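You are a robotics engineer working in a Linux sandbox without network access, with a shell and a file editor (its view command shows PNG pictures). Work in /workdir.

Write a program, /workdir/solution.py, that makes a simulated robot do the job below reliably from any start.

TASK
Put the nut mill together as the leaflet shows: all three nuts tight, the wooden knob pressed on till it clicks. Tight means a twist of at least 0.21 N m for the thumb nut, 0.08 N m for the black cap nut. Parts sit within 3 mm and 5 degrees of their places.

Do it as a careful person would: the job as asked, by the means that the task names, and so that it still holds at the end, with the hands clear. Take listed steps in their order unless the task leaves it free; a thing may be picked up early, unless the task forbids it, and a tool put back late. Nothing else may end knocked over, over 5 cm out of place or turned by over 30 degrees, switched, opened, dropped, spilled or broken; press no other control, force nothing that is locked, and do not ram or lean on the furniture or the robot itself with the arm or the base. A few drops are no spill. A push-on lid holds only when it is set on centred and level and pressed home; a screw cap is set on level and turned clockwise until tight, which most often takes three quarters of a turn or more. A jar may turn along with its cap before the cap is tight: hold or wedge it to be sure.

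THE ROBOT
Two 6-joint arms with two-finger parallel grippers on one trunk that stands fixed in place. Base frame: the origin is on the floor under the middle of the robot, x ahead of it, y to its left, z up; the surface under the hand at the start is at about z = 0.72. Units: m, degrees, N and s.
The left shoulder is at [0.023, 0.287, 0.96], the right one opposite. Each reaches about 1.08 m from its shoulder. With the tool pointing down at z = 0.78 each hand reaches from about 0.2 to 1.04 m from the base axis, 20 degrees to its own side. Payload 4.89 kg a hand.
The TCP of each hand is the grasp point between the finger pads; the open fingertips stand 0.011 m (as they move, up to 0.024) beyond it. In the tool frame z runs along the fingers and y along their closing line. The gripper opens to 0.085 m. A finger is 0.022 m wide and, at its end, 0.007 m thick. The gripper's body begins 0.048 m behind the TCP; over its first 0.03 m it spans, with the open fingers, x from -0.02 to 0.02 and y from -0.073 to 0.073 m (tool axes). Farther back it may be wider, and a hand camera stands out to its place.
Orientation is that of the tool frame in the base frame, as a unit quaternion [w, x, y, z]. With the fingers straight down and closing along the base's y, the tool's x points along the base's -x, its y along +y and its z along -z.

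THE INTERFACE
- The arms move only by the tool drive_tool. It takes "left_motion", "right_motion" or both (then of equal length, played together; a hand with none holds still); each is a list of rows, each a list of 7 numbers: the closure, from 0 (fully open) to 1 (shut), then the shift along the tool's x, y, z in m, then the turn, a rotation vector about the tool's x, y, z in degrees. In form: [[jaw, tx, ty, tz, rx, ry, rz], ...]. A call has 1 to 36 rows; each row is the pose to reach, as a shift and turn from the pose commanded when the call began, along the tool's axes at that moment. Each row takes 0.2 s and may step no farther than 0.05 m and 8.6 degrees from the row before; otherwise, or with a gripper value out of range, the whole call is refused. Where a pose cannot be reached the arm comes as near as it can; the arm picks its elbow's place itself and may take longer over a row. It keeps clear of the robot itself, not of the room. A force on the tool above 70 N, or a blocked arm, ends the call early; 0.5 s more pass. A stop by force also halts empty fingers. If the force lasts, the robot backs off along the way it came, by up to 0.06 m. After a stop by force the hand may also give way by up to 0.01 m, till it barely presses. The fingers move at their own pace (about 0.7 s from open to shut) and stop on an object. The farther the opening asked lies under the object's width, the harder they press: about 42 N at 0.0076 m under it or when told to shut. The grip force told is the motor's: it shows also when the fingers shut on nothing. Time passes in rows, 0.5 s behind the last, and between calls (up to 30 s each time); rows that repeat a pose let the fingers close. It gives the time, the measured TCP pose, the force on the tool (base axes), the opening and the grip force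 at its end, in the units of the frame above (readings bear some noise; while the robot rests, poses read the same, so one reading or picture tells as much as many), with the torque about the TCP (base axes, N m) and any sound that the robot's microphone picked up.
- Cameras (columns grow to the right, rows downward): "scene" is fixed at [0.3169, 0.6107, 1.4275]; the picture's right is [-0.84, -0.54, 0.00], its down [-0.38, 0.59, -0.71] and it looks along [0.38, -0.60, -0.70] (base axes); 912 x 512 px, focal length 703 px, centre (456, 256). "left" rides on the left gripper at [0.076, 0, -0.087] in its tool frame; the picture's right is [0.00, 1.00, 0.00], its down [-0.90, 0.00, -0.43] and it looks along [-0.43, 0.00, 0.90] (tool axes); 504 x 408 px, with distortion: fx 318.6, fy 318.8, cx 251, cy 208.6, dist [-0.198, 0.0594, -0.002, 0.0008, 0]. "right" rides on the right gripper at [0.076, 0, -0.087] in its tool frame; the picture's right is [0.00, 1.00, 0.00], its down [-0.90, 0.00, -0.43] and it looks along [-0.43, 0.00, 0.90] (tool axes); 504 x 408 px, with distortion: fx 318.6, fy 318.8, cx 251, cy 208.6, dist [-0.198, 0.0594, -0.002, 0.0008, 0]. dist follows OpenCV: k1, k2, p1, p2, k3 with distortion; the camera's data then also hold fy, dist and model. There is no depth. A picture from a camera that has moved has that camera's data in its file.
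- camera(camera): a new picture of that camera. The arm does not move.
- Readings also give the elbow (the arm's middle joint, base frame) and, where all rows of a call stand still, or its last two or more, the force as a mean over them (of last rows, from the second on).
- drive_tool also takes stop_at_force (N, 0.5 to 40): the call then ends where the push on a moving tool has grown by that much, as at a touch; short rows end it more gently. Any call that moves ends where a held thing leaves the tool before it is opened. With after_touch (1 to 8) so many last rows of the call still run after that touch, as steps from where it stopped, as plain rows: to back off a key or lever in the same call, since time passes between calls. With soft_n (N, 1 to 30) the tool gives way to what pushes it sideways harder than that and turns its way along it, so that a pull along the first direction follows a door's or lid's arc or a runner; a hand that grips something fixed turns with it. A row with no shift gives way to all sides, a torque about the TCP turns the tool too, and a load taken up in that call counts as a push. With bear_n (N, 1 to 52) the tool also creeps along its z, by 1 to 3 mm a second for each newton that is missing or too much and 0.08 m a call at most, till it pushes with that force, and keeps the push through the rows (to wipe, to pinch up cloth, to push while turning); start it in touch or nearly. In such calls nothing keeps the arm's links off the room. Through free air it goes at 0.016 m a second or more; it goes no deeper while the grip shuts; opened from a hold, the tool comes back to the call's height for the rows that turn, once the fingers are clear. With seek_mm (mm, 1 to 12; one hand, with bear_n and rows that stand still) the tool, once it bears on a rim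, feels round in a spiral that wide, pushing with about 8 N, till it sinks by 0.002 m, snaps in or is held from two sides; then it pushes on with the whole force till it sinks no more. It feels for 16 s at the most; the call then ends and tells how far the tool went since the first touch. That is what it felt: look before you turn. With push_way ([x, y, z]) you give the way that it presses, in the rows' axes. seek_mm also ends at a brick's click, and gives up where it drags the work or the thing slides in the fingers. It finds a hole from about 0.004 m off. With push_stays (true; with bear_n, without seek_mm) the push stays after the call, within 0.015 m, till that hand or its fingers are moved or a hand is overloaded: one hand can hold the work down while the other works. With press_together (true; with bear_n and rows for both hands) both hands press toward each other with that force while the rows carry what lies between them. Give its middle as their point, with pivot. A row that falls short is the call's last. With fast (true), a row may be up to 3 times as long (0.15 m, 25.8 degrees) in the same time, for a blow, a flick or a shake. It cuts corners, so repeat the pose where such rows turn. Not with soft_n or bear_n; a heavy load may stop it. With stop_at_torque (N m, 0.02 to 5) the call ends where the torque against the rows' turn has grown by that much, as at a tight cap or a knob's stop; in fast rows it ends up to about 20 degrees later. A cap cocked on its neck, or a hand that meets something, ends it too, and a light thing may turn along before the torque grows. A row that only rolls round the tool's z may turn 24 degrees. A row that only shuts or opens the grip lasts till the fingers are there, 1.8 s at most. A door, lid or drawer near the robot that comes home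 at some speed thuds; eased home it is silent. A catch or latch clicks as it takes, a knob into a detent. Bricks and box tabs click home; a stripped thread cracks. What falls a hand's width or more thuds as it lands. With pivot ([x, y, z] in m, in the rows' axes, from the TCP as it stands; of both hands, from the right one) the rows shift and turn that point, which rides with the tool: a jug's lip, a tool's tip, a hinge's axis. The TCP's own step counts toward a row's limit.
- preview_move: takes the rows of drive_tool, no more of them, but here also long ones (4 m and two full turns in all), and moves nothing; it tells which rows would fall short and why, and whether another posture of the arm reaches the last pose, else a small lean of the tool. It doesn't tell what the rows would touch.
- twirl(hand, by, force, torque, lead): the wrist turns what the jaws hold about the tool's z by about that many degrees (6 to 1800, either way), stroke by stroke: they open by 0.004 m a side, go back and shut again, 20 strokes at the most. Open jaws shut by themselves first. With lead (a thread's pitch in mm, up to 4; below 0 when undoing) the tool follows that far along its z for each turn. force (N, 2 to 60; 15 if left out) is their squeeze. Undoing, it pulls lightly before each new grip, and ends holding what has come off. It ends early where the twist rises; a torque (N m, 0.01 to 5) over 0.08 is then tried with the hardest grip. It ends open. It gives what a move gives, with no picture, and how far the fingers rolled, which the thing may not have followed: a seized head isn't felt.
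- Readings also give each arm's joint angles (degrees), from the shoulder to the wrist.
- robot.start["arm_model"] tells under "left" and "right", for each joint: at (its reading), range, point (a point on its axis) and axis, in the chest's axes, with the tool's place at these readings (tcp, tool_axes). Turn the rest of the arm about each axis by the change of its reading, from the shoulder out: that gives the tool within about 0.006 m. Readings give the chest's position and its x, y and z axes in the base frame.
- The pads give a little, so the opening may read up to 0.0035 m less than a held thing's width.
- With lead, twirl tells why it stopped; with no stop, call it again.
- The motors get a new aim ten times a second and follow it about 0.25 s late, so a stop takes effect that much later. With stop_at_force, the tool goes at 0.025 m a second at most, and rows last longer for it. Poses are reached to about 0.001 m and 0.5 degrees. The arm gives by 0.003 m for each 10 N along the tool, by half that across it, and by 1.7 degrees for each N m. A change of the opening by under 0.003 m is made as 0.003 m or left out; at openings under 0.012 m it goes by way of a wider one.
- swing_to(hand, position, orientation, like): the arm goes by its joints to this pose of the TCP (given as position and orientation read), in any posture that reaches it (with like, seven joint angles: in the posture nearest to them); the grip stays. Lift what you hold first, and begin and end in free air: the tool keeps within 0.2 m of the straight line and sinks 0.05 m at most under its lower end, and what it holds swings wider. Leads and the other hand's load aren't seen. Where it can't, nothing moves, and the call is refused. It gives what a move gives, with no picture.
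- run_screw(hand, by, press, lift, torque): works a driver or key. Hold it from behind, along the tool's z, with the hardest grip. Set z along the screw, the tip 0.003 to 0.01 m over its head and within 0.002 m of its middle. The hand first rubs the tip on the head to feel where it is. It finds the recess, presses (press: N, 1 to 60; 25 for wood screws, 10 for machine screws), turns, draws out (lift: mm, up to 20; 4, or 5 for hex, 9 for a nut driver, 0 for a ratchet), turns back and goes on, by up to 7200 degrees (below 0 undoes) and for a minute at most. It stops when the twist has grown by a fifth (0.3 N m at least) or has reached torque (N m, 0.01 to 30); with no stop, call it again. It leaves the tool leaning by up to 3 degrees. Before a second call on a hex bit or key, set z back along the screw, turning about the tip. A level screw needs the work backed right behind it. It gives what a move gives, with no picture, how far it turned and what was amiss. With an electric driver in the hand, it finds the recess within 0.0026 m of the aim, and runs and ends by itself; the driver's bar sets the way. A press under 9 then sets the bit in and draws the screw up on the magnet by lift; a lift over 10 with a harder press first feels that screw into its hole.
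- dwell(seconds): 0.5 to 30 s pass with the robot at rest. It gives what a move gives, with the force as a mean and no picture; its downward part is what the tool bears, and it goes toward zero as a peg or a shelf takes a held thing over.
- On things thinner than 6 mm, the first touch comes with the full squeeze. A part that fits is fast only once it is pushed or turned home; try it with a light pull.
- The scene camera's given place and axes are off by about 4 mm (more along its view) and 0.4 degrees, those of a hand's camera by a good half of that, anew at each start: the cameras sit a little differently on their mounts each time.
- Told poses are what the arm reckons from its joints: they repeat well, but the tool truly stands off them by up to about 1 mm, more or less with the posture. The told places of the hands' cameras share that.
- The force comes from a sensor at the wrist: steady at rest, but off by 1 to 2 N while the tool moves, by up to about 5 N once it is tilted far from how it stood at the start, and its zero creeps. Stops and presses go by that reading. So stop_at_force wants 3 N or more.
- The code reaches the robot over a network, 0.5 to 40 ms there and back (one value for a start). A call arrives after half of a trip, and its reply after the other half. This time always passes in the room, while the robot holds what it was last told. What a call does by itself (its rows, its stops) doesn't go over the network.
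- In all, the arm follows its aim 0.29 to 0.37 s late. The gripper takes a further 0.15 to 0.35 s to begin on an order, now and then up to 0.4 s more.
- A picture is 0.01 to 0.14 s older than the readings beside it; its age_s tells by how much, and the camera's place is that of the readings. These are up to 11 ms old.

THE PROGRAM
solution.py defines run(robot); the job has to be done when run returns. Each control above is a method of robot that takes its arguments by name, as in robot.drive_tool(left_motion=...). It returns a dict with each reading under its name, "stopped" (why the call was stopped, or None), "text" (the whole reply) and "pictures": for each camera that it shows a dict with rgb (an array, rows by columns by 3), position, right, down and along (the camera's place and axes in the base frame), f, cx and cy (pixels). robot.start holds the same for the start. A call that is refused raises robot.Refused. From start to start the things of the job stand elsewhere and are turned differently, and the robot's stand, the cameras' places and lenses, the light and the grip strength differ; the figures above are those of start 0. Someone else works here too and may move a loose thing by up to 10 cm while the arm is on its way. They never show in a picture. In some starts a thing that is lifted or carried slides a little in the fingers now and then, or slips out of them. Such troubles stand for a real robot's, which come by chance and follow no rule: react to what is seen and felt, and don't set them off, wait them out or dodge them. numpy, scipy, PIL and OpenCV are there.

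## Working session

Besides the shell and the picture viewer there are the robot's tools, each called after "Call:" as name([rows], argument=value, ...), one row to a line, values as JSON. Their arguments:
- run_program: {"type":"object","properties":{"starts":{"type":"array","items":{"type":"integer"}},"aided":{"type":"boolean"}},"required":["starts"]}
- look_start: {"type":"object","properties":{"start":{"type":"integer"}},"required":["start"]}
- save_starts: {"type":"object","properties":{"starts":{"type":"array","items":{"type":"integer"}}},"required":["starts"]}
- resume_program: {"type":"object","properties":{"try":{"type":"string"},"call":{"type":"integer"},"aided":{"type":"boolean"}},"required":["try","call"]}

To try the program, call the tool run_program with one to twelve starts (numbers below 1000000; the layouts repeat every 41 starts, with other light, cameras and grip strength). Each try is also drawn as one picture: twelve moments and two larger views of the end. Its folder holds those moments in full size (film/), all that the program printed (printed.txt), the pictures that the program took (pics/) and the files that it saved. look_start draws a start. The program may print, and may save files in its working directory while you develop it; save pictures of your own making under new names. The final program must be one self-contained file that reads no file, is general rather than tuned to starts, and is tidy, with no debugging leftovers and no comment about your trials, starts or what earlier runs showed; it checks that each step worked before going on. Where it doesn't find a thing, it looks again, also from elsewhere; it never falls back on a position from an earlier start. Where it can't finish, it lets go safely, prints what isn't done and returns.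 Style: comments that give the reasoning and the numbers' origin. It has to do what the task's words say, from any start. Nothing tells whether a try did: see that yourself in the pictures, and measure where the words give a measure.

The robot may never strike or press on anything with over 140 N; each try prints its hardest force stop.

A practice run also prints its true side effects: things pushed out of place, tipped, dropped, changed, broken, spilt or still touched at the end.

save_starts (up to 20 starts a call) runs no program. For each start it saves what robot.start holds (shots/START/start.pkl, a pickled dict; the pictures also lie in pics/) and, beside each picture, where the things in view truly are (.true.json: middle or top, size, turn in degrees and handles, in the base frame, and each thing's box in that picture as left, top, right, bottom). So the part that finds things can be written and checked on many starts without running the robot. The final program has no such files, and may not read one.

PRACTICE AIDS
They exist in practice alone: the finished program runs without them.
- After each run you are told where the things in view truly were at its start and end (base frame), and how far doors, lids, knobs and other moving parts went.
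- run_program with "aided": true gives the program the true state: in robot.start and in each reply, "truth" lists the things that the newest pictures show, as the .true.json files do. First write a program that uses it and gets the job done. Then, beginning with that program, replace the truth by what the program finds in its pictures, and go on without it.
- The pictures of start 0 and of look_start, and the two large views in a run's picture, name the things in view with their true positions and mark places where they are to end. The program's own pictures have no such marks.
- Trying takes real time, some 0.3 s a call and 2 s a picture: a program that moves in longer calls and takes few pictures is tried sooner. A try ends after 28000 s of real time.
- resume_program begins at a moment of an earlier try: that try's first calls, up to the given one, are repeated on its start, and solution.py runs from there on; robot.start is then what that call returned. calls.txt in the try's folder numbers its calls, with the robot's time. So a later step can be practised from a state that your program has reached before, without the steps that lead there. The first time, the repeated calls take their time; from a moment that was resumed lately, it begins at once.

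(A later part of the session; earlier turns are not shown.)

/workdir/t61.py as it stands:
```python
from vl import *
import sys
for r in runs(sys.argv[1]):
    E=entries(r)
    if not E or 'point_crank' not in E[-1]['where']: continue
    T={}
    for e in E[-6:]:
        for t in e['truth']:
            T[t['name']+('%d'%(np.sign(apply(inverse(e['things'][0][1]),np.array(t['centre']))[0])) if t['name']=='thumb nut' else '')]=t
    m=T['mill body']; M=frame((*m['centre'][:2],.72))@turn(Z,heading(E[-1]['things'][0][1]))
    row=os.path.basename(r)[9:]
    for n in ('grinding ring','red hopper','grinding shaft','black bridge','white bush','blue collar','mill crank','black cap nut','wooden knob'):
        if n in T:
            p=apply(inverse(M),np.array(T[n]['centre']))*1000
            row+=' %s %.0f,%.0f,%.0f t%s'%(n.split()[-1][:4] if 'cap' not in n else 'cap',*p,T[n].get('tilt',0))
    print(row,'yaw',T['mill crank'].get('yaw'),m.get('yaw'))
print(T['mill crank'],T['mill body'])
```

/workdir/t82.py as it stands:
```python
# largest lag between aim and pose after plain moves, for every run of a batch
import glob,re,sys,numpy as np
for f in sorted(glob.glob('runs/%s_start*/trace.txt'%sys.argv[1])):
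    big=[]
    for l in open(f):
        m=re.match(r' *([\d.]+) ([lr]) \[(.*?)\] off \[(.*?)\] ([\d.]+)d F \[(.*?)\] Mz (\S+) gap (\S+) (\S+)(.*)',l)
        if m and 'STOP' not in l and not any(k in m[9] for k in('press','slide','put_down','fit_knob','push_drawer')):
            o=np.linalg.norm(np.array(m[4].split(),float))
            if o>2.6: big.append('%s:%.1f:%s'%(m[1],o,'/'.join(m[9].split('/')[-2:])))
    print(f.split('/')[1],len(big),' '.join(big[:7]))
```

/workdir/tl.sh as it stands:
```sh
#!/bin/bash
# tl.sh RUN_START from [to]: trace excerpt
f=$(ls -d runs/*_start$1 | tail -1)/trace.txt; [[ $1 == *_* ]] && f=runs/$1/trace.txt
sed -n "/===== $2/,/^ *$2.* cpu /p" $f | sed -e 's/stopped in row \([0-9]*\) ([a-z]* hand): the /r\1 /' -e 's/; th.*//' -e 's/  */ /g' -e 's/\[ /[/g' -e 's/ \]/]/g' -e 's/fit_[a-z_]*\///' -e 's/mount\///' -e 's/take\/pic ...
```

```bash
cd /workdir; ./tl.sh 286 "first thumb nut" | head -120
```

```text
===== first thumb nut
 383.6 r [11.5 147. 82.5] off [-1.3 0.6 -0.2] 0.4d F [-0.7 0.2 -0.3] Mz 0.01 gap 44.1 locate/look_closely/close_views/look_at 
 385.6 r [11.7 147.2 82.4] off [-0.8 0.1 -0.2] 0.2d F [-0.5 0.6 -0.3] Mz 0.02 gap 85.1 locate/look_closely/close_views/look_at/set_jaws 
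 390.1 r [-21.4 173.8 58.9] off [-0.4 0.4 0.7] 0.4d F [-2.4 -0.2 -0.1] Mz -0.19 gap 85.1 locate/look_closely/close_views/look_at 
 settle thumb nut [55, 56] score 0.50 [12.6 132.8 14.9] ERR [-0.1 -0.9 0.] tilt 0/0
 settle thumb nut [55, 56] score 0.50 [12.6 132.8 14.9] ERR [-0.1 -0.9 0.] tilt 0/0
 PLAN thumb nut right cost 0.9/0.8 width 30 lean 0 -> 0 grip [-0. 0. 27.4]
 395.1 r [12.2 133.6 94.8] off [0.4 -0.7 -0.1] 0.1d F [-0.4 -0.2 0.1] Mz 0.01 gap 42.3 pick/go 
 fit thumb nut pick [57] score 0.56 moved [0. 0. 0.] 0.0d ERR [-0.1 -0.8 0.] tilt 0/0
 398.2 r [12.4 133. 34.9] off [0.1 -0.2 0.] 0.1d F [-0.8 -0.1 0.] Mz 0.00 gap 42.3 pick/close_in 
 400.3 r [12.5 133. 34.7] off [0. -0.2 -0.2] 0.1d F [-0.6 -0.2 0.1] Mz 0.00 gap 29.7 pick/set_jaws 
 load thumb nut 58 score 0.47 moved [-0.1 0.1 -0.] ERR [0. 0.1 -1.] tilt 0/0
 404.4 r [63. 0.6 220.4] off [0.1 -0.4 0.2] 0.4d F [-0.3 0.2 -0.8] Mz 0.01 gap 29.7 insert/carry/go 
 reload thumb nut 59 score 0.54/0.55 moved [-0.1 0.1 -0.1] 0.0d ERR [0.1 -0.8 -0.2] tilt 0/0
 fit mill body refit_mill [59] score 0.44 moved [-0.1 -0.4 -0.] 0.1d ERR [0.8 -0.9 -0.5] tilt 0/0
 408.0 r [63.2 -0.1 188.2] off [-0. 0.2 2.1] 0.3d F [-0.8 -0.2 4.4] Mz 0.01 gap 29.7 insert/slide 
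 409.6 r [63.2 -0.1 188.3] off [-0. 0.2 2.2] 0.3d F [-0.4 -0.4 0.] Mz 0.03 gap 41.6 let_go/set_jaws 
 411.3 r [63.5 0.1 246.] off [-0.3 0.2 -0.1] 0.3d F [-0.6 0. -0.4] Mz 0.00 gap 41.6 let_go/back_off 
 fit mill body refit_mill [60] score 0.49 moved [-0.2 0.3 0.] 0.0d ERR [0.6 -0.5 -0.5] tilt 0/0
 best thumb nut shown [60] score 0.54 moved [-0.1 0.3 0.8] 0.8d ERR [0.6 -0.4 0.3] tilt 1/0
 416.9 r [63.4 0.1 242.4] off [-0.4 -0. -0.1] 0.1d F [-0.6 -0.4 -0.5] Mz 0.01 gap 37.4 tighten/go 
 419.1 r [63.2 0.2 241.6] off [-0.3 -0.3 0.1] 0.2d F [-0.8 0.1 -0.3] Mz 0.01 gap 37.4 tighten/go 
 fit mill body refit_mill [61] score 0.63 moved [-0.2 -0.5 -0.] 0.1d ERR [0.4 -1. -0.5] tilt 0/0
 422.5 r [62.9 -0.1 181.5] off [0.1 0.1 -0.1] 0.3d F [-0.9 0. 0.2] Mz 0.02 gap 37.4 tighten/close_in 
 423.7 r [62.9 -0.3 181.7] off [0.1 0.3 0.1] 0.4d F [-1.1 0.6 0.3] Mz 0.01 gap 29.0 tighten/grip/set_jaws 
 426.5 r [62.7 -0.4 181.2] off [0.2 0.4 0.2] 0.2d F [-0.9 -0.1 -0.2] Mz 0.04 gap 29.0 tighten/stroke/turn_to 
 428.6 r [62.6 -0.2 180.6] off [0.4 0.2 0.1] 0.2d F [-0.5 -0.1 -0.2] Mz 0.03 gap 29.0 tighten/stroke/turn_to 
 429.4 r [62.7 -0.2 180.6] off [0.3 0.2 0.2] 0.2d F [-0.8 0. 0.1] Mz 0.03 gap 29.0 tighten/stroke/turn_to 
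 430.6 r [62.7 -0.2 180.6] off [0.3 0.2 0.2] 0.2d F [-0.4 0.3 -0.2] Mz 0.01 gap 38.1 tighten/stroke/release/set_jaws 
 STROKE to 320 of 320 twist 0.020
 432.6 r [62.7 -0.2 180.7] off [0.3 0.2 -0.3] 0.3d F [-0.5 -0.1 -0.1] Mz 0.02 gap 38.1 tighten/turn_to 
 434.6 r [63.1 0.1 181.3] off [-0.1 -0.1 -0.2] 0.2d F [-0.5 0.1 -0.4] Mz 0.01 gap 38.1 tighten/turn_to 
 435.5 r [63.1 0.2 181.2] off [-0.1 -0.2 -0.4] 0.3d F [-0.4 0. -0.5] Mz 0.01 gap 38.1 tighten/turn_to 
 436.7 r [63.1 -0.2 181.3] off [-0.1 0.3 -0.1] 0.1d F [-0.1 2.2 -0.2] Mz 0.02 gap 29.7 tighten/grip/set_jaws 
 438.7 r [62.7 -0.3 180.8] off [0.3 0.3 -0.2] 0.2d F [-0.1 -0.2 -0.6] Mz 0.03 gap 29.7 tighten/stroke/turn_to 
 441.1 r [62.8 -0. 180.3] off [0.2 0. -0.2] 0.2d F [-1.4 0.3 -0.6] Mz 0.03 gap 29.7 tighten/stroke/turn_to 
 442.0 r [62.9 -0.1 180.2] off [0.1 0.1 -0.2] 0.3d F [-0.9 0. -0.4] Mz 0.04 gap 29.7 tighten/stroke/turn_to 
 443.0 r [62.9 -0.1 180.2] off [0.1 0.1 -0.2] 0.3d F [-0.3 -0.1 -0.4] Mz 0.01 gap 38.5 tighten/stroke/release/set_jaws 
 STROKE to 320 of 320 twist 0.030
 445.0 r [63. -0.6 181.2] off [-0.1 0.6 0.2] 0.5d F [-0.5 0.1 -0.6] Mz 0.01 gap 38.5 tighten/turn_to 
 447.1 r [62.8 -0.5 181.4] off [0.1 0.5 -0.1] 0.3d F [-0.9 0.7 -0.6] Mz 0.01 gap 38.5 tighten/turn_to 
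 447.9 r [63.4 0.7 181.4] off [-0.4 -0.8 -0.2] 0.3d F [-0.4 0.1 -0.5] Mz 0.01 gap 38.5 tighten/turn_to 
 449.1 r [63.3 -0.4 181.3] off [-0.1 0.7 -0.2] 0.1d F [0.1 2.9 -0.3] Mz 0.02 gap 29.7 tighten/grip/set_jaws 
 451.5 r [62.5 -0.7 181.1] off [0.4 0.7 0.1] 0.3d F [0.9 2.4 -0.4] Mz 0.02 gap 29.7 tighten/stroke/turn_to 
 453.6 r [63.2 -0.1 180.5] off [-0.2 0. -0.] 0.3d F [-1.2 0.3 -0.5] Mz 0.05 gap 29.7 tighten/stroke/turn_to 
 454.4 r [63.3 -0.2 180.4] off [-0.3 0.1 -0.] 0.3d F [-4. 0.5 0.] Mz 0.05 gap 29.7 tighten/stroke/turn_to 
 455.6 r [62.7 0.1 180.6] off [0.3 -0.1 0.2] 0.3d F [-0.7 -0.2 -0.5] Mz 0.01 gap 38.5 tighten/stroke/release/set_jaws 
 STROKE to 320 of 320 twist 0.040
 457.6 r [62.7 -0. 180.9] off [0.3 0. -0.1] 0.3d F [-0.7 0. -0.5] Mz 0.00 gap 38.5 tighten/turn_to 
 459.7 r [62.8 -0.1 182.] off [0.2 0.1 0.5] 0.2d F [-0.6 0.3 -0.7] Mz 0.01 gap 38.5 tighten/turn_to 
 460.5 r [62.8 -0.3 182.1] off [0.2 0.3 0.5] 0.2d F [-0.6 0.2 -0.9] Mz 0.01 gap 38.5 tighten/turn_to 
 461.7 r [62.7 -0.4 182.2] off [0.1 0.3 0.4] 0.3d F [-0.3 0.8 -0.7] Mz 0.04 gap 30.1 tighten/grip/set_jaws 
 463.8 r [63. -0.4 181.7] off [-0.1 0.4 0.7] 0.2d F [0.9 3.8 1.3] Mz 0.04 gap 30.1 tighten/stroke/turn_to 
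 465.8 r [62.8 -0.3 180.9] off [0.2 0.3 0.4] 0.2d F [0.7 2.8 1.8] Mz 0.03 gap 30.1 tighten/stroke/turn_to 
 466.6 r [62.7 -0.2 180.8] off [0.3 0.2 0.4] 0.3d F [1. 3.1 1.3] Mz 0.05 gap 30.1 tighten/stroke/turn_to 
 468.2 r [62.7 -0.2 180.9] off [0.3 0.2 0.5] 0.3d F [-0.5 -0.2 -0.7] Mz 0.02 gap 38.5 tighten/stroke/release/set_jaws 
 STROKE to 320 of 320 twist 0.031
 470.3 r [63.1 0.4 180.7] off [-0.1 -0.4 -0.3] 0.1d F [-0.6 0. -0.8] Mz 0.03 gap 38.5 tighten/turn_to 
 472.3 r [63. 0.4 180.8] off [-0. -0.4 -0.7] 0.3d F [-0.6 -0.5 -0.4] Mz 0.01 gap 38.5 tighten/turn_to 
 473.1 r [62.7 0.3 181.9] off [0.3 -0.3 0.3] 0.3d F [-0.7 -0.3 -0.5] Mz 0.00 gap 38.5 tighten/turn_to 
 474.5 r [62.9 -0.3 181.9] off [-0.1 0.5 0.2] 0.1d F [-0.4 1.9 -0.3] Mz 0.00 gap 30.1 tighten/grip/set_jaws 
 477.8 r [62.8 -0.3 181.4] off [0.2 0.3 0.4] 0.3d F [-0.6 0.1 -0.6] Mz 0.04 gap 30.1 tighten/stroke/turn_to 
 479.8 r [62.9 -0.2 180.9] off [0.1 0.2 0.4] 0.3d F [-0.4 0.1 -0.4] Mz 0.03 gap 30.1 tighten/stroke/turn_to 
 480.6 r [63. -0.3 180.7] off [-0. 0.3 0.3] 0.3d F [-0.2 0. -0.7] Mz 0.06 gap 30.1 tighten/stroke/turn_to 
 481.8 r [62.9 -0.3 180.3] off [0.1 0.3 -0.1] 0.3d F [-0.2 -0.3 -0.5] Mz 0.02 gap 38.5 tighten/stroke/release/set_jaws 
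 STROKE to 320 of 320 twist 0.040
 483.9 r [63. -0.4 180.4] off [-0.1 0.4 -0.6] 0.4d F [-0.9 0.2 -0.4] Mz 0.01 gap 38.5 tighten/turn_to 
 485.9 r [63.2 -0.2 181.3] off [-0.2 0.1 -0.2] 0.2d F [-0.2 -0.3 -0.4] Mz 0.01 gap 38.5 tighten/turn_to 
 486.7 r [63.1 -0.1 181.4] off [-0.1 0.1 -0.2] 0.2d F [-0.5 0.2 -0.7] Mz 0.01 gap 38.5 tighten/turn_to 
 487.9 r [63. -0.4 181.5] off [-0.1 0.4 0.] 0.2d F [-0.5 1.2 -0.6] Mz 0.03 gap 29.7 tighten/grip/set_jaws 
 490.4 r [62.7 -0.6 181.] off [0.2 0.6 -0.] 0.3d F [1.4 2.9 -0.6] Mz 0.03 gap 29.7 tighten/stroke/turn_to 
 492.8 r [62.9 -0.1 180.5] off [0.1 0.1 -0.] 0.2d F [-0.7 -0.4 -0.8] Mz 0.01 gap 29.7 tighten/stroke/turn_to 
 493.6 r [63. -0.1 180.5] off [-0. 0.1 0.1] 0.4d F [-0.8 -0.2 -0.3] Mz 0.04 gap 29.7 tighten/stroke/turn_to 
 494.9 r [63. -0.2 180.5] off [-0. 0.2 0.1] 0.4d F [-0.6 -0.2 -0.7] Mz 0.01 gap 38.5 tighten/stroke/release/set_jaws 
 STROKE to 320 of 320 twist 0.030
 496.9 r [62.7 -0.2 181.5] off [0.3 0.2 0.5] 0.3d F [-0.5 -0.3 -0.7] Mz 0.02 gap 38.5 tighten/turn_to 
 498.9 r [63. 0.7 181.7] off [-0. -0.7 0.2] 0.3d F [-0.4 0. -0.7] Mz -0.01 gap 38.5 tighten/turn_to 
 499.7 r [62.7 -0.4 181.6] off [0.2 0.4 0.] 0.3d F [-0.5 0. -0.8] Mz 0.02 gap 38.5 tighten/turn_to 
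 501.1 r [62.6 -0.4 181.7] off [0.2 0.2 0.1] 0.1d F [-0.5 -0.5 -0.7] Mz 0.01 gap 29.0 tighten/grip/set_jaws 
 504.2 r [62.6 -0.4 181.2] off [0.3 0.4 0.2] 0.4d F [0.8 2.6 -0.9] Mz 0.00 gap 29.0 tighten/stroke/turn_to 
 506.4 r [62.8 0.3 180.9] off [0.2 -0.3 0.4] 50.9d F [-0.2 0.1 -0.5] Mz -0.15 gap 28.3 tighten/stroke/turn_to STOP r6 torque grew by the amount asked
 507.2 r [62.9 0.3 180.9] off [0.1 -0.3 0.2] 1.1d F [1.9 -0.9 -0.3] Mz 0.26 gap 28.3 tighten/stroke/turn_to 
 508.0 r [62.9 0.3 180.9] off [0.1 -0.3 0.2] 1.4d F [2. -0.2 -0.1] Mz 0.26 gap 28.3 tighten/stroke/turn_to 
 508.8 r [62.9 0.3 180.9] off [0.1 -0.3 0.2] 1.3d F [2.9 -0.6 -0.9] Mz 0.41 gap 28.3 tighten/stroke/turn_to 
 510.1 r [63. 0.2 180.9] off [-0. -0.2 0.2] 0.9d F [-0.7 0.3 -1.] Mz 0.02 gap 37.4 tighten/stroke/release/set_jaws 
 STROKE to 257 of 320 twist 0.391
 512.1 r [63. 0.1 181.1] off [-0. -0.1 -0.1] 0.9d F [-0.6 0.1 -0.9] Mz 0.01 gap 37.4 tighten/turn_to 
 513.7 r [63. 0.1 181.6] off [-0. -0.1 0.] 0.6d F [-0.6 0.2 -0.9] Mz 0.01 gap 37.4 tighten/turn_to 
 515.1 r [62.9 -0.3 241.8] off [-0.1 0.1 0.2] 0.2d F [-0.7 0.3 -0.6] Mz 0.02 gap 37.4 tighten/back_off 
 best thumb nut shown [62] score 0.47 moved [0.2 0.2 0.] 0.6d ERR [0.7 -0.8 0.6] tilt 1/0
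 first thumb nut cpu 3 rss 307 mounts 
```

```bash
cd /workdir; python t82.py 026 | tail -20; python t61.py '026*' | tail -30
```

```text
026_start252 2 371.8:3.5:let_go/set_jaws 456.1:2.7:let_go/set_jaws
026_start253 2 306.4:2.9:let_go/set_jaws 343.9:3.1:let_go/set_jaws
026_start257 4 349.8:3.0:let_go/set_jaws 435.4:2.9:let_go/set_jaws 849.2:3.4:park/go 886.9:2.6:let_go/set_jaws
026_start267 5 181.3:4.4:park/go 325.7:2.9:park/go 356.8:3.0:let_go/set_jaws 394.6:2.7:let_go/set_jaws 768.7:3.0:let_go/set_jaws
026_start268 6 169.2:4.7:park/go 190.0:2.9:pick/go 285.4:4.1:let_go/set_jaws 319.4:2.9:let_go/set_jaws 395.0:3.3:let_go/set_jaws 1012.0:3.6:let_go/set_jaws
026_start273 4 341.5:2.8:let_go/set_jaws 839.8:2.6:let_go/set_jaws 975.0:3.2:let_go/set_jaws 1127.8:3.3:park/go
026_start277 6 236.8:3.5:park/go 349.6:3.1:let_go/set_jaws 382.9:2.8:let_go/set_jaws 620.6:4.7:close_views/look_at 1110.2:4.6:park/go 1234.8:2.7:park/go
026_start280 2 228.3:2.7:let_go/set_jaws 729.5:3.0:let_go/set_jaws
026_start284 0 
026_start285 5 210.1:3.2:let_go/set_jaws 243.1:2.6:let_go/set_jaws 329.8:3.1:let_go/set_jaws 708.6:2.7:let_go/set_jaws 847.0:5.0:let_go/back_off
026_start286 1 579.0:4.9:let_go/back_off
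026_start305 2 365.6:4.1:let_go/set_jaws 923.3:3.0:park/go
252 ring 0,-0,92 t0 hopp 0,1,118 t0 shaf 0,-0,131 t1 brid 0,-0,150 t0 bush 0,-0,155 t0 coll -1,0,170 t1 cran 41,1,188 t2 cap 0,-0,199 t1 knob 87,2,203 t2 yaw 11.0 10.0
253 ring -0,1,92 t0 hopp 0,-0,118 t0 shaf -0,1,131 t1 brid 0,-0,150 t0 bush 1,1,155 t0 coll -0,2,170 t1 cran 42,0,188 t3 cap 1,2,199 t1 knob 87,-1,203 t3 yaw -6.0 -5.0
257 ring 0,0,92 t0 hopp 0,1,118 t0 shaf 0,0,131 t0 brid -1,0,150 t0 bush 0,0,155 t0 coll -1,1,170 t1 cran 41,1,188 t2 cap 0,0,199 t0 knob 86,2,203 t2 yaw 1.0 0.0
267 ring 0,0,92 t0 hopp -1,0,118 t0 shaf 0,0,131 t1 brid 0,0,150 t0 bush 0,0,155 t0 coll 0,0,170 t2 cran 41,0,188 t3 cap 1,1,199 t1 knob 86,0,203 t3 yaw 5.0 5.0
268 ring -0,1,92 t0 hopp 0,0,118 t0 shaf 0,0,131 t0 brid 0,0,150 t0 bush 0,0,155 t0 coll 0,0,170 t2 cran 41,-1,188 t2 cap 0,0,199 t0 knob 86,-1,203 t2 yaw -2.0 -2.0
273 ring 0,0,92 t0 hopp -1,0,118 t0 shaf 0,0,131 t0 brid 0,0,150 t0 bush 0,0,155 t0 coll 0,0,170 t1 cran 41,1,188 t2 cap 0,1,199 t0 knob 86,3,203 t2 yaw -89.0 -90.0
277 ring 0,1,92 t0 hopp 2,0,118 t0 shaf 1,-0,131 t0 brid 1,1,150 t0 bush 0,1,155 t0 coll 0,1,170 t0 cran 41,0,188 t2 cap 1,-0,199 t0 knob 87,-0,203 t2 yaw 15.0 15.0
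280 ring -0,0,92 t0 hopp 1,0,118 t0 shaf 1,1,131 t1 brid -0,1,150 t0 bush -0,1,155 t0 coll 1,1,170 t0 cran 42,1,188 t3 cap 1,1,199 t1 knob 87,0,203 t3 yaw -93.0 -92.0
284 ring 0,0,92 t0 hopp 0,0,118 t0 shaf -0,-1,131 t0 brid 0,0,150 t0 bush -0,-1,155 t0 coll -0,-1,170 t1 cran 42,-0,188 t2 cap 1,-1,199 t1 knob 87,-0,203 t2 yaw 3.0 3.0
285 ring 0,0,92 t0 hopp 1,-1,118 t0 shaf 0,0,131 t0 brid 0,0,150 t0 bush 0,0,155 t0 coll 0,0,170 t1 cran 41,-0,188 t2 cap 1,-0,199 t0 knob 87,-1,203 t2 yaw -165.0 -165.0
286 ring 0,-0,92 t0 hopp 1,1,118 t0 shaf 0,-0,131 t1 brid 0,-0,150 t0 bush 1,-0,155 t0 coll -0,-1,170 t1 cran 42,-0,188 t2 cap 1,-0,199 t1 knob 86,-0,203 t2 yaw -170.0 -170.0
305 ring -0,0,92 t0 hopp -1,0,118 t0 shaf -0,-1,131 t1 brid -0,0,150 t0 bush 1,-0,155 t0 coll -0,0,170 t1 cran 42,0,188 t3 cap 1,-1,199 t1 knob 87,2,203 t3 yaw 12.0 11.0
{'name': 'mill crank', 'centre': [0.877, -0.061, 0.908], 'size': [0.109, 0.028, 0.027], 'yaw': 12.0, 'tilt': 3, 'foot_top_z': [0.892, 0.924]} {'name': 'mill body', 'centre': [0.836, -0.069, 0.805], 'size': [0.19, 0.15, 0.17], 'yaw': 11.0, 'tilt': 0, 'foot_top_z': [0.72, 0.89]}
```

```bash
cd /workdir; ./tl.sh 286 "second thumb nut" | grep -v "stroke\|tighten/turn_to\|STROKE" | head -60
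```

```text
===== second thumb nut
 521.0 r [39.8 116.5 177.3] off [-0.3 0.3 -0.5] 0.4d F [-0.9 0.1 -1.2] Mz 0.00 gap 37.4 locate/look_closely/close_views/look_at 
 526.2 r [15.9 234.1 114.] off [0.2 -0.3 0.1] 0.3d F [-1. 0.1 -0.8] Mz 0.01 gap 37.4 locate/look_closely/close_views/look_at 
 527.5 r [14.4 243.6 83.3] off [-0.2 0.3 -0.] 0.2d F [-0.7 -0.1 -0.5] Mz 0.02 gap 37.4 locate/look_closely/close_views/look_at 
 528.9 r [14.5 243.7 83.1] off [-0.2 0. -0.2] 0.1d F [-0.9 -0.4 -0.4] Mz 0.01 gap 84.7 locate/look_closely/close_views/look_at/set_jaws 
 532.0 r [56.9 216.3 68.5] off [0.3 0.2 0.2] 0.3d F [0. 1.2 -0.3] Mz -0.06 gap 84.7 locate/look_closely/close_views/look_at 
 settle thumb nut [63, 64] score 0.53 [16.1 232.8 14.9] ERR [-0. -0.3 -0.1] tilt 0/0
 settle thumb nut [63, 64] score 0.53 [16.1 232.8 14.9] ERR [-0. -0.3 -0.1] tilt 0/0
 PLAN thumb nut right cost 1.0/0.8 width 30 lean 0 -> 0 grip [-0. 0. 27.4]
 539.3 r [34.3 225.8 118.5] off [-0.5 -0.2 0.1] 0.4d F [-0.3 0.2 -0.3] Mz 0.03 gap 42.0 pick/go 
 544.1 r [16.1 232.3 94.8] off [-0.2 0.5 -0.1] 0.2d F [-0.9 -0.1 -0.8] Mz 0.02 gap 42.0 pick/go 
 fit thumb nut pick [65] score 0.45 moved [-0.1 0.2 0.] 0.0d ERR [-0.1 -0.1 -0.1] tilt 0/0
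 547.3 r [15.7 232.3 34.6] off [0.4 0.3 -0.3] 0.2d F [-0.6 -0.1 -0.5] Mz 0.02 gap 42.0 pick/close_in 
 548.5 r [15.6 232.3 34.7] off [0.5 0.3 -0.2] 0.2d F [-0.6 0.3 -0.1] Mz 0.02 gap 29.0 pick/set_jaws 
 load thumb nut 66 score 0.66 moved [0. -0.4 -0.] ERR [0.2 0.2 -0.1] tilt 0/0
 553.7 r [-63.4 0.5 220.4] off [0.3 -0.4 0.2] 0.3d F [-0.8 -0.1 -1.7] Mz 0.02 gap 29.0 insert/carry/go 
 reload thumb nut 67 score 0.61/0.63 moved [-0. -0. -0.1] 0.0d ERR [-0.8 -0.4 -0.] tilt 0/0
 fit mill body refit_mill [67] score 0.38 moved [-0. -0.1 0.] 0.0d ERR [0.4 -1.1 -0.5] tilt 0/0
 557.4 r [-63.6 -0.2 191.] off [0.3 0.4 4.9] 0.3d F [-1. 0. -1.4] Mz 0.03 gap 29.0 insert/slide STOP r13 force on the tool 
 574.8 r [-70.3 1.8 185.8] off [6.9 -1.5 -5.2] 0.7d F [-8.8 3.1 4.5] Mz -0.01 gap 28.3 insert/slide/press {'the right tool went since the first touch': '[0.007, -0.0012, 
 575.6 r [-70.3 1.8 185.8] off [0. 0. -0.3] 0.6d F [-8.8 3.2 4.8] Mz 0.01 gap 28.3 insert/slide 
 reload thumb nut 68 score 0.06/0.64 moved [0.2 0. -3.1] 0.2d ERR [0.3 -0.4 0.5] tilt 0/0
 577.6 r [-70.3 1.7 185.9] off [0. 0.1 -0.2] 0.5d F [-1. 0.4 -1.1] Mz 0.02 gap 41.6 let_go/set_jaws 
 579.0 r [-72.9 4. 242.7] off [2.9 -2. -3.4] 0.3d F [-1.1 0.2 -0.9] Mz 0.01 gap 41.6 let_go/back_off 
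 fit mill body refit_mill [69] score 0.13 moved [0.2 -1.6 0.] 0.0d ERR [-7.3 5.3 -0.5] tilt 0/0
TROUBLE the mill body isn't where it was refit_mill
 580.2 r [-72.3 3.4 266.7] off [-0.7 0.5 0.] 0.1d F [-0.6 0.1 -1.1] Mz 0.01 gap 41.6 recover/back_off 
 581.9 r [-20.4 69.1 287.1] off [-0.3 -0.1 0.3] 0.2d F [-0.9 0.6 -0.7] Mz 0.00 gap 41.6 check_mill/look_at 
 583.9 r [-20.5 68.9 286.8] off [-0.2 0.1 -0.1] 0.2d F [-0.9 0.6 -0.7] Mz 0.00 gap 85.1 check_mill/look_at/set_jaws 
 fit mill body refit_mill [70] score 0.09 moved [0.6 -2.4 -0.] 0.3d ERR [-7. 4.5 -0.5] tilt 0/0
TROUBLE the mill body isn't where it was check_mill/refit_mill
 589.5 r [60.9 45.7 340.6] off [-0.5 -0.3 -0.4] 0.1d F [-1.1 -0.2 -1.3] Mz 0.01 gap 85.1 check_mill/find_mill/look_at 
 found mill body score 0.23 [782.1 -196.7 804.6] yaw 177 ERR [1.1 -160.7 -0.4] tilt 0/0
 597.5 r [384.8 392.2 279.6] off [0.8 -0.8 -0.9] 0.3d F [-0.7 0.4 -0.9] Mz 0.01 gap 85.1 check_mill/find_mill/look_at/park/go 
 601.2 l [51.7 -84. 345.9] off [-0.4 -0.7 0.5] 0.4d F [1.1 0.2 -0.3] Mz 0.00 gap 84.7 check_mill/find_mill/look_at 
 found mill body score 0.28 [780.4 -36.2 805.3] yaw 10 ERR [-0.6 -0.2 0.3] tilt 0/0
 608.2 l [314.4 -505.2 280.5] off [-0.6 -0.6 0.3] 0.2d F [0.3 -0.5 -0.5] Mz -0.01 gap 84.7 check_mill/find_mill/look_at/park/go 
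 610.9 r [133.8 210.3 341.7] off [-0.1 -0.2 0.5] 0.3d F [-1.4 -0.3 -1.1] Mz 0.00 gap 85.1 check_mill/find_mill/look_at 
 found mill body score 0.23 [780.6 -35.4 801.7] yaw -171 ERR [-0.4 0.6 -3.3] tilt 0/0
 616.4 r [33.8 17.5 323.9] off [0.9 -0. 0.4] 0.3d F [-1.1 0.2 -0.8] Mz 0.02 gap 85.1 check_mill/find_mill/look_at 
 found mill body score 0.24 [781.3 -36.3 804.6] yaw 10 ERR [0.3 -0.3 -0.4] tilt 0/0
 622.5 r [21.7 -93.5 242.4] off [-0.2 -0.3 -0.2] 0.4d F [-0.7 -0.2 -0.9] Mz 0.03 gap 85.1 check_mill/find_mill/mill_views/look_at 
 626.6 r [-6.3 128.2 217.8] off [0.5 -0. -0.2] 0.3d F [-2.5 0.8 -1.1] Mz -0.17 gap 85.1 check_mill/find_mill/mill_views/look_at 
 fit mill body find_mill [75, 76] score 0.34 moved [0.3 -0.1 -0.7] 0.3d ERR [-0.3 -0.3 -0.4] tilt 0/0
 629.0 r [-61.7 25. 233.1] off [-0.1 0.4 0.2] 0.3d F [-1.6 0.6 -1.3] Mz -0.07 gap 85.1 locate/look_closely/close_views/look_at 
 632.5 r [-58.6 -15.3 235.3] off [-0.1 -0.1 -0.4] 0.2d F [-0.3 -0.2 -0.8] Mz 0.02 gap 85.1 locate/look_closely/close_views/look_at 
 settle thumb nut [77, 78] score 0.50 [-63.3 -0.1 168.3] ERR [-0. -0. -0.4] tilt 0/0
 settle thumb nut [77, 78] score 0.50 [-63.3 -0.1 168.3] ERR [-0. -0. -0.4] tilt 0/0
 639.5 r [-62.5 -4.7 239.4] off [0.7 -0. -0.1] 0.2d F [-1.2 0.3 -0.8] Mz 0.02 gap 38.1 tighten/go 
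 642.5 r [-63.6 -0.3 241.2] off [0.3 0.2 -0.2] 0.3d F [-1.2 0. -1.2] Mz 0.01 gap 38.1 tighten/go 
 fit mill body refit_mill [79] score 0.34 moved [0.8 -0.3 0.] 0.2d ERR [0.5 -0.6 -0.3] tilt 0/0
 645.7 r [-62.8 -0.2 181.5] off [-0.5 -0. 0.1] 0.3d F [-1. 0.2 -0.4] Mz 0.01 gap 38.1 tighten/close_in 
 646.9 r [-62.8 -0.4 181.7] off [-0.5 0.2 0.3] 0.3d F [-0.7 1. -0.1] Mz 0.00 gap 28.7 tighten/grip/set_jaws 
 659.9 r [-63.4 -0.3 181.5] off [0.1 0.2 0.1] 0.1d F [-0.4 1.6 -0.6] Mz 0.01 gap 28.3 tighten/grip/set_jaws 
 673.0 r [-63.4 -0.3 181.] off [0. 0.2 -0.3] 0.2d F [-0.4 1.5 -1.] Mz 0.03 gap 28.7 tighten/grip/set_jaws 
 686.4 r [-63. -0.4 181.8] off [-0.2 0.2 0.2] 0.1d F [-0.8 0. -0.8] Mz 0.02 gap 29.0 tighten/grip/set_jaws 
 698.6 r [-63.4 -0.2 181.5] off [0.1 0.2 0.2] 0.5d F [0.3 2.3 -0.3] Mz 0.01 gap 29.7 tighten/grip/set_jaws 
 712.3 r [-63.3 -0.3 181.8] off [-0. 0.3 0.4] 0.1d F [-0.6 0.8 -0.6] Mz 0.02 gap 29.7 tighten/grip/set_jaws 
 725.1 r [-63.6 -0.3 181.3] off [0.2 0.1 -0.] 0.2d F [-0.8 -0.3 -0.9] Mz 0.00 gap 30.1 tighten/grip/set_jaws 
 743.0 r [-62.9 -0.9 240.5] off [-0.2 0.1 -0.7] 0.2d F [-0.7 0. -0.5] Mz 0.00 gap 37.4 tighten/back_off 
```

```bash
cd /workdir; cat src/70_bench.py src/80_handling.py | head -330
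```

```text
# ---------------------------------------------------------------- the bench: moving about and looking

PARKED = {"right": frame((0.42, -0.45, 1.0)) @ DOWN, "left": frame((0.42, 0.45, 1.0)) @ DOWN}

# The leaflet and other people's things stand round the work. The hands keep out of that space as a whole.
CLUTTER = Shape("clutter", [box(0, 600, -900, 900, 0, 80)], 60)
LEAFLET = Shape("leaflet", [box(0, 600, -900, 900, 0, 350)], 60)

# Each board lies on one side of the mill. Big parts are looked for first: they hide the small ones.
KITS = {"right": (RIGHT_BOARD, -0.28, (BRIDGE, CRANK, BUSH, COLLAR, NUT, NUT, CAP, KNOB)),
        "left": (LEFT_BOARD, 0.28, (HOPPER, DRAWER, RING, SHAFT))}
SOCKET = shift(-16 * MM, -66.3 * MM, BOARD_TOP)  # where the shaft can stand on its board

# Six views (azimuth, slant, roll, distance) that see a board from all sides and with the camera rolled all
# ways: only then can the camera's place on the tool be told from the board's place on the table.
OVERVIEW = ((90, 14, 0, 0.36), (180, 27, -40, 0.36), (-90, 27, -100, 0.33), (0, 14, -40, 0.33),
            (-90, 14, 60, 0.35), (150, 27, 120, 0.33))


def like(axes):
    """Rates cameras by how far they are turned from these axes."""
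    return lambda cameras: turned_from(cameras, axes)


def aslant(direction, angle):
    """Rates cameras by how far they are from looking at this angle to a direction."""
    return lambda cameras: abs(np.degrees(np.arccos(np.clip(cameras[:, :3, 2] @ direction, -1, 1))) - angle)


class Bench:
    """Both arms, and what is known of the things on the table."""

    def __init__(self, robot):
        self.arms = [Arm(robot, "right"), Arm(robot, "left")]
        self.things, self.mill, self.leaflet = [], None, []
        self.mounted = []  # the parts that sit in the mill
        self.held = None   # the part that is in a hand
        self.busy = None   # the arm that has to stay where it is
        self.last_used = self.arms[0]
        self.grasps = []   # the arm and the tool pose of each grasp tried in this step

    def part(self, shape, index=0):
        return [thing for thing in self.things if thing.shape is shape][index]

    def besides(self, *these):
        return [thing for thing in self.things if thing not in these and thing is not self.held]

    def loose(self, *but):
        return [thing for thing in self.besides(*but, *self.mounted) if thing.shape not in FIXTURES]

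    def obstacles(self, *but):
        fences = list(self.leaflet)
        if len(self.things) > 2:
            spread = np.vstack([skin_balls(thing) for thing in self.things])
            x, y = self.mill.middle[:2]
            far, left, right = spread[:, 0].max(), max(spread[:, 1].max(), y + 0.44), min(spread[:, 1].min(), y - 0.44)
            fences += [Thing(CLUTTER, shift(*at, TABLE_Z) @ turn(Z, facing))
                       for at, facing in (((far + 0.05, y), 0), ((x, left + 0.07), 90), ((x, right - 0.07), -90))]
        return self.besides(*but) + fences

    # Only one arm is over the table at a time, unless the other is `busy` there.

    def other(self, arm):
        return self.arms[arm is self.arms[0]]

    def way(self, arm, start, goal, gap, load, things, leeway=0.0):
        other = self.other(arm)
        there = other.aim if other is self.busy or goal is PARKED[arm.side] else PARKED[other.side]
        return route(arm.side, start, goal, gap, load, things, arm_balls(other.side, there, other.gap), leeway)

    def try_to_go(self, arm, pose, opening=None, leeway=0.0):
        """Moves through free air if there is a way. Empty jaws narrow as it sets out and widen when it is there."""
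        gap = arm.gap if opening is None else min(arm.gap, opening)
        rows = self.way(arm, arm.aim, pose, gap, arm.load, self.obstacles(), leeway)
        if rows:
            if pose is not PARKED[arm.side] and self.other(arm) is not self.busy:
                self.park(self.other(arm))
            self.last_used = arm
            arm.opening = arm.opening if opening is None else min(arm.opening, opening)
            stopped = arm.drive(rows)
            if stopped:
                raise Trouble(f"the {arm.side} hand didn't get through: {stopped}")
            if opening is not None and abs(arm.gap - opening) > 2 * MM:
                arm.set_jaws(opening)
        return bool(rows)

    def go(self, arm, pose, opening=None):
        # What was planned with a margin mustn't fail because a newer look has moved something by a mm or two.
        if not (self.try_to_go(arm, pose, opening) or self.try_to_go(arm, pose, opening, 3 * MM)):
            raise Trouble(f"the {arm.side} hand has no clear way")

    def park(self, arm):
        if apart(arm.aim, PARKED[arm.side])[0] > 5 * MM:
            self.go(arm, PARKED[arm.side])

    def nearer_arm(self, point):
        return self.other(self.busy) if self.busy else self.arms[int(point[1] > self.mill.middle[1] + 0.07)]

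    def look_at(self, arm, target, distance, rate):
        """A picture of the target from the best rated viewpoint that the arm can get to."""
        tools, cameras = viewpoints(arm, target, distance)
        hidden = ~in_sight(cameras[:, :3, 3], target, [self.mill] if self.mill else [])
        things = self.obstacles()
        order = np.argsort(rate(cameras) + 0.1 * turned_from(tools, arm.aim) + 60 * hidden)[:400]
        roomy = (k for k in order if clearance(arm_balls(arm.side, tools[k], FULL_GAP), things) > 15 * MM)
        for k in itertools.islice(roomy, 15):
            if self.try_to_go(arm, tools[k], FULL_GAP):
                return arm.look()
        raise NoView("there is no place to look from")

    def close_views(self, target, distance):
        """Two pictures of the target, 45 degrees apart."""
        arm = self.nearer_arm(target)
        first = self.look_at(arm, target, distance, aslant(-Z, 27))
        return [first, self.look_at(arm, target, distance, aslant(first.pose[:3, 2], 45))]

    def overview(self, arm, x, y):
        mirror, target = 1 if arm.side == "right" else -1, np.array([x, y, TABLE_Z + 0.01])
        return [self.look_at(arm, target, distance, like(camera_axes(mirror * azimuth, slant, mirror * roll)))
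                for azimuth, slant, roll, distance in OVERVIEW]

    # The mill.

    def move_mill(self, pose):
        change = pose @ inverse(self.mill.pose)
        for thing in [self.mill] + self.mounted:
            thing.pose = change @ thing.pose

    def mill_views(self, arm):
        """Pictures of the mill's front and back, as nearly as the arm can."""
        sides = [apply(frame(axes=self.mill.pose[:3, :3]), unit((0, y, -1.2))) for y in (1, -1)]
        return [self.look_at(arm, self.mill.middle, 0.3, aslant(ray, 0)) for ray in sides]

    def find_mill(self):
        """Searches the stretch of table that both arms can reach. Gives the right hand's close pictures of the mill."""
        found = Thing(MILL, np.eye(4))
        for side, x, y in ((0, 0.76, -0.08), (1, 0.76, 0.05), (0, 0.7, -0.25), (0, 0.85, -0.05)):
            arm = self.arms[side]
            view = self.look_at(arm, np.array([x, y, TABLE_Z + 0.04]), 0.42, like(camera_axes(180, 14, 0)))
            if not self.mill:
                balance(arm.gain, [view])
            search = Search([view], (x - 0.23, y - 0.23), (x + 0.23, y + 0.23), [])
            found = max(found, search.find(MILL, [self.mill.pose] if self.mill else []), key=lambda thing: thing.score)
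            if found.score > SURE:
                break
        if found.score < DOUBTFUL:
            raise Trouble("the mill body is not to be seen")
        if self.mill:
            self.move_mill(found.pose @ turn(Z, 180 * (apart(found.pose, self.mill.pose)[1] > 90)))
        else:
            self.mill, self.leaflet = found, [Thing(LEAFLET, shift(found.middle[0] + 0.28, found.middle[1], TABLE_Z))]
            self.things.append(found)
        views = self.mill_views(self.arms[0])
        self.move_mill(fit(MILL, self.mill.pose, views, (5, 5, 5, 0.01, 0.01, 3), self.mounted)[0])
        return views

    def refit_mill(self, view, *screens):
        """Corrects the mill's place as this hand sees it; pushes shift the mill a little."""
        screens = self.mounted + list(screens)
        pose, score = fit(MILL, self.mill.pose, [view], (2, 2, 0.3, 0.01, 0.01, 1), screens)
        if score > 0.15:
            self.move_mill(pose)
        elif len(outline_in(view, self.mill, screens)[0]) > 60:  # a hand that leans far may look past it
            raise Trouble("the mill body isn't where it was")

    def check_mill(self):
        try:
            self.refit_mill(self.look_at(self.arms[0], self.mill.middle, 0.33, aslant(-Z, 27)))
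        except Trouble:
            self.find_mill()

    # The parts.

    def survey(self):
        """Finds the mill, the boards and the parts, and learns where each camera sits and how it shows colours."""
        self.things, self.mill, self.leaflet = [], None, []
        for arm in self.arms:
            close = self.mill_views(arm) if self.mill else self.find_mill()
            self.survey_side(arm, close)

    def survey_side(self, arm, close):
        shape, aside, parts = KITS[arm.side]
        centre = self.mill.middle[:2] + (-0.01, aside)
        views = self.overview(arm, *centre)
        balance(arm.gain, views)
        board = Search(views, centre - 0.12, centre + 0.12, [self.mill]).find(shape)
        if board.score < 0.1:
            raise Trouble(f"the {shape.name} is not to be seen")
        calibrate(arm.mount, [board, self.mill], views + close)
        face(board, views, [self.mill])
        if arm is self.arms[0]:
            face_mill(self.mill, views + close)
        self.things.append(board)
        # Parts lie up to 0.1 m beside their board; behind it stand other people's things.
        search = Search(views, board.middle[:2] - (0.2, 0.22), board.middle[:2] + (0.17, 0.22), [self.mill, board])
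        for part in parts:
            self.things.append(search.find(part, [board.pose @ SOCKET] if part is SHAFT else []))
            search.known.append(self.things[-1])

    def look_closely(self, guess, known):
        """What close pictures show of a part at or near a guessed place."""
        shape, middle = guess.shape, guess.middle
        views = self.close_views(middle, 0.16 + 1.2 * shape.radius)
        found = settle(shape, [guess.pose], views, known)
        if shape.radius < 0.025:  # from afar, a small part looks much the same any way up
            turned = settle(shape, frame(middle) @ stances(shape) @ frame(-shape.middle), views, known)
            found = max(found, turned, key=lambda thing: thing.score)
        if found.score < SURE:
            nearby = Search(views, middle[:2] - 0.06, middle[:2] + 0.06, known).find(shape, places=2)
            found = max(found, nearby, key=lambda thing: thing.score)
        if shape is RING:
            found.pose, _ = face_ring(found.pose, views, known)
        return found

    def review(self, x, y, part):
        """Searches a patch of table for a part, and for its neighbours if they too have moved. Yields the likeliest finds."""
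        views = self.overview(self.nearer_arm((x, y)), x, y)
        near = [other for other in self.loose(part) if max(abs(other.middle[:2] - (x, y))) < 0.15]
        moved = [other for other in near if colour_match(other, views, [self.mill]) < 0.25]
        search = Search(views, (x - 0.21, y - 0.21), (x + 0.21, y + 0.21), self.besides(part, *moved))
        for thing in moved:
            found = search.find(thing.shape, [thing.pose])
            if found.score > DOUBTFUL:
                thing.pose, thing.score = found.pose, found.score
                search.known.append(thing)
        for _ in range(2):
            search.known.append(search.find(part.shape, [part.pose]))
            if search.known[-1].score < 0.1:
                break
            yield search.known[-1]

    def guesses(self, part):
        """Where a part may be: where it was last seen, then round there, then on both sides of the mill."""
        if part.score > 0.1:
            yield part
        x, y, _ = self.mill.middle
        others = [(x, y + aside) for aside in (-0.28, 0.28, 0, -0.42, 0.42)]
        for patch in [np.minimum(part.middle[:2], (x + 0.05, np.inf))] + others:
            with contextlib.suppress(NoView):
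                yield from self.review(*patch, part)

    def locate(self, part):
        """Finds a part anew. Other things of its colour can score over DOUBTFUL too, so such a find counts only
        where it bears out a sure one, or when nothing better turns up."""
        best = Thing(part.shape, part.pose)
        for guess in self.guesses(part):
            with contextlib.suppress(NoView):
                found = self.look_closely(guess, self.besides(part))
                best = max(best, found, key=lambda thing: thing.score)
                confirmed = guess.score > SURE and np.linalg.norm(found.middle - guess.middle) < 5 * MM
                if found.score > (DOUBTFUL if confirmed else SURE - 0.04):
                    best = found
                    break
        if best.score < DOUBTFUL:
            part.score = 0.0
            raise Trouble(f"the {part.shape.name} is not to be seen")
        part.pose, part.score = best.pose, best.score


# ---------------------------------------------------------------- taking parts and putting them down

def workable(bench, part, plan):
    """Whether the arm has a clear way for every leg of the plan."""
    arm, grip, things = plan.arm, plan.grip, bench.obstacles(part)
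    take, leave = plan.start @ grip.pose, plan.way @ grip.pose
    straight = between(take, take @ STANDOFF, 0.01) + between(leave[-1], leave[-1] @ STANDOFF, 0.01)
    straight += [pose for a, b in zip(leave, leave[1:]) for pose in between(a, b, 0.01)]
    above = leave[0] if len(leave) > 1 else shift(z=0.025) @ leave[0]
    return (arm.reaches(straight) and clearance(arm_balls(arm.side, np.array(straight), grip.opening), things).min() > MM
            and bench.way(arm, take, above, grip.width, Thing(part.shape, inverse(grip.pose)), things)
            and bench.way(arm, arm.aim, take @ STANDOFF, grip.opening, None, things + [Thing(part.shape, plan.start)]))


def first_workable(bench, part, choice, source, goal):
    return next((plan for plan in itertools.islice(plans(bench, choice, source, goal), 30) if workable(bench, part, plan)), None)


def holds(arm, width):
    """Whether the jaws have shut on something this wide; the pads give by up to 3.5 mm."""
    return max(MM, width - 4 * MM) < arm.gap < width + 3 * MM


def close_in(arm, tool):
    """Moves the open jaws round something, and stops if a finger lands on anything."""
    arm.move(tool, step=5 * MM, stop_at_force=8)
    if apart(arm.pose, tool)[0] > 3 * MM:
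        raise Trouble("a finger met something")


LONG = 0.045  # the radius from which a part counts as long


def fit_load(arm, view, screens, slack, change=np.eye(4), along=Z):
    """Fits the held part to the hand's own picture; gives its pose in the tool's frame and the score.

    slack (x, y, z in mm, swing in degrees) and change count between the pads, with z toward `along`."""
    shape, pads = arm.load.shape, shift(z=fingertip(arm.gap) - 6 * MM) @ swing(Z, along)
    wobble = 2 if shape.radius > LONG else 0.05  # a small part is too short to show a slight tilt
    start = view.tool @ pads @ change @ inverse(pads) @ arm.load.pose
    pose, score = fit(shape, start, [view], (*slack[:3], wobble, max(wobble, slack[3]), wobble), screens, at=view.tool @ pads)
    return inverse(view.tool) @ pose, score


def refit_load(arm, view, screens=()):
    """Corrects the held part's pose, and tells whether the picture shows it. One picture hardly tells how far off
    a thing is, so it is only asked what may have happened: nothing, a slide along gravity, or a swing between the pads."""
    def merit(found):
        # A wide swing needs stronger evidence, above all for a small part: that looks much the same any way up.
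        return found[1] * (1 - apart(found[0], arm.load.pose)[1] / (400 if long else 100))

    tried, long = functools.partial(fit_load, arm, view, screens), arm.load.shape.radius > LONG
    downs = [unit(-tool[2, :3] * (1, 0, 1)) for tool in (view.tool, arm.taken)]
    step = np.degrees(3 * MM / arm.load.shape.radius)
    moves = [tried((0.4, 0.5, 1, 2), shift(z=far * MM), down)
             for down in downs[:1 + (angle_between(*downs) > 15)] for far in range(-4, 11, 2)]
    moves += [tried((0.4, 0.5, 0.4, step), turn(Y, k * step)) for k in range(-20, 21) if abs(k * step) < (50 if long else 35)]
    if long:  # it does show its distance, so any slide can be told
        moves += [tried((2, 0.5, 2, 3), shift(x * MM, 0, z * MM)) for x in (-6, -3, 0, 3, 6) for z in (0, 3)]
    (pose, score), moved = tried((0.3, 0.5, 0.3, 0)), max(moves, key=merit)
    if merit(moved) > max(DOUBTFUL, 1.15 * score + 0.03):
        pose, score = moved
    if score < 0.15:
        return False
    arm.load.pose = pose
    if arm.load.shape is RING:  # it may roll between the pads; its lugs show that to about a degree
        turned, score = face_ring(view.tool @ pose, [view], screens, range(-12, 13, 3))
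        if score > 0.2 and apart(turned, view.tool @ pose)[1] > 2:
            arm.load.pose = inverse(view.tool) @ turned
```

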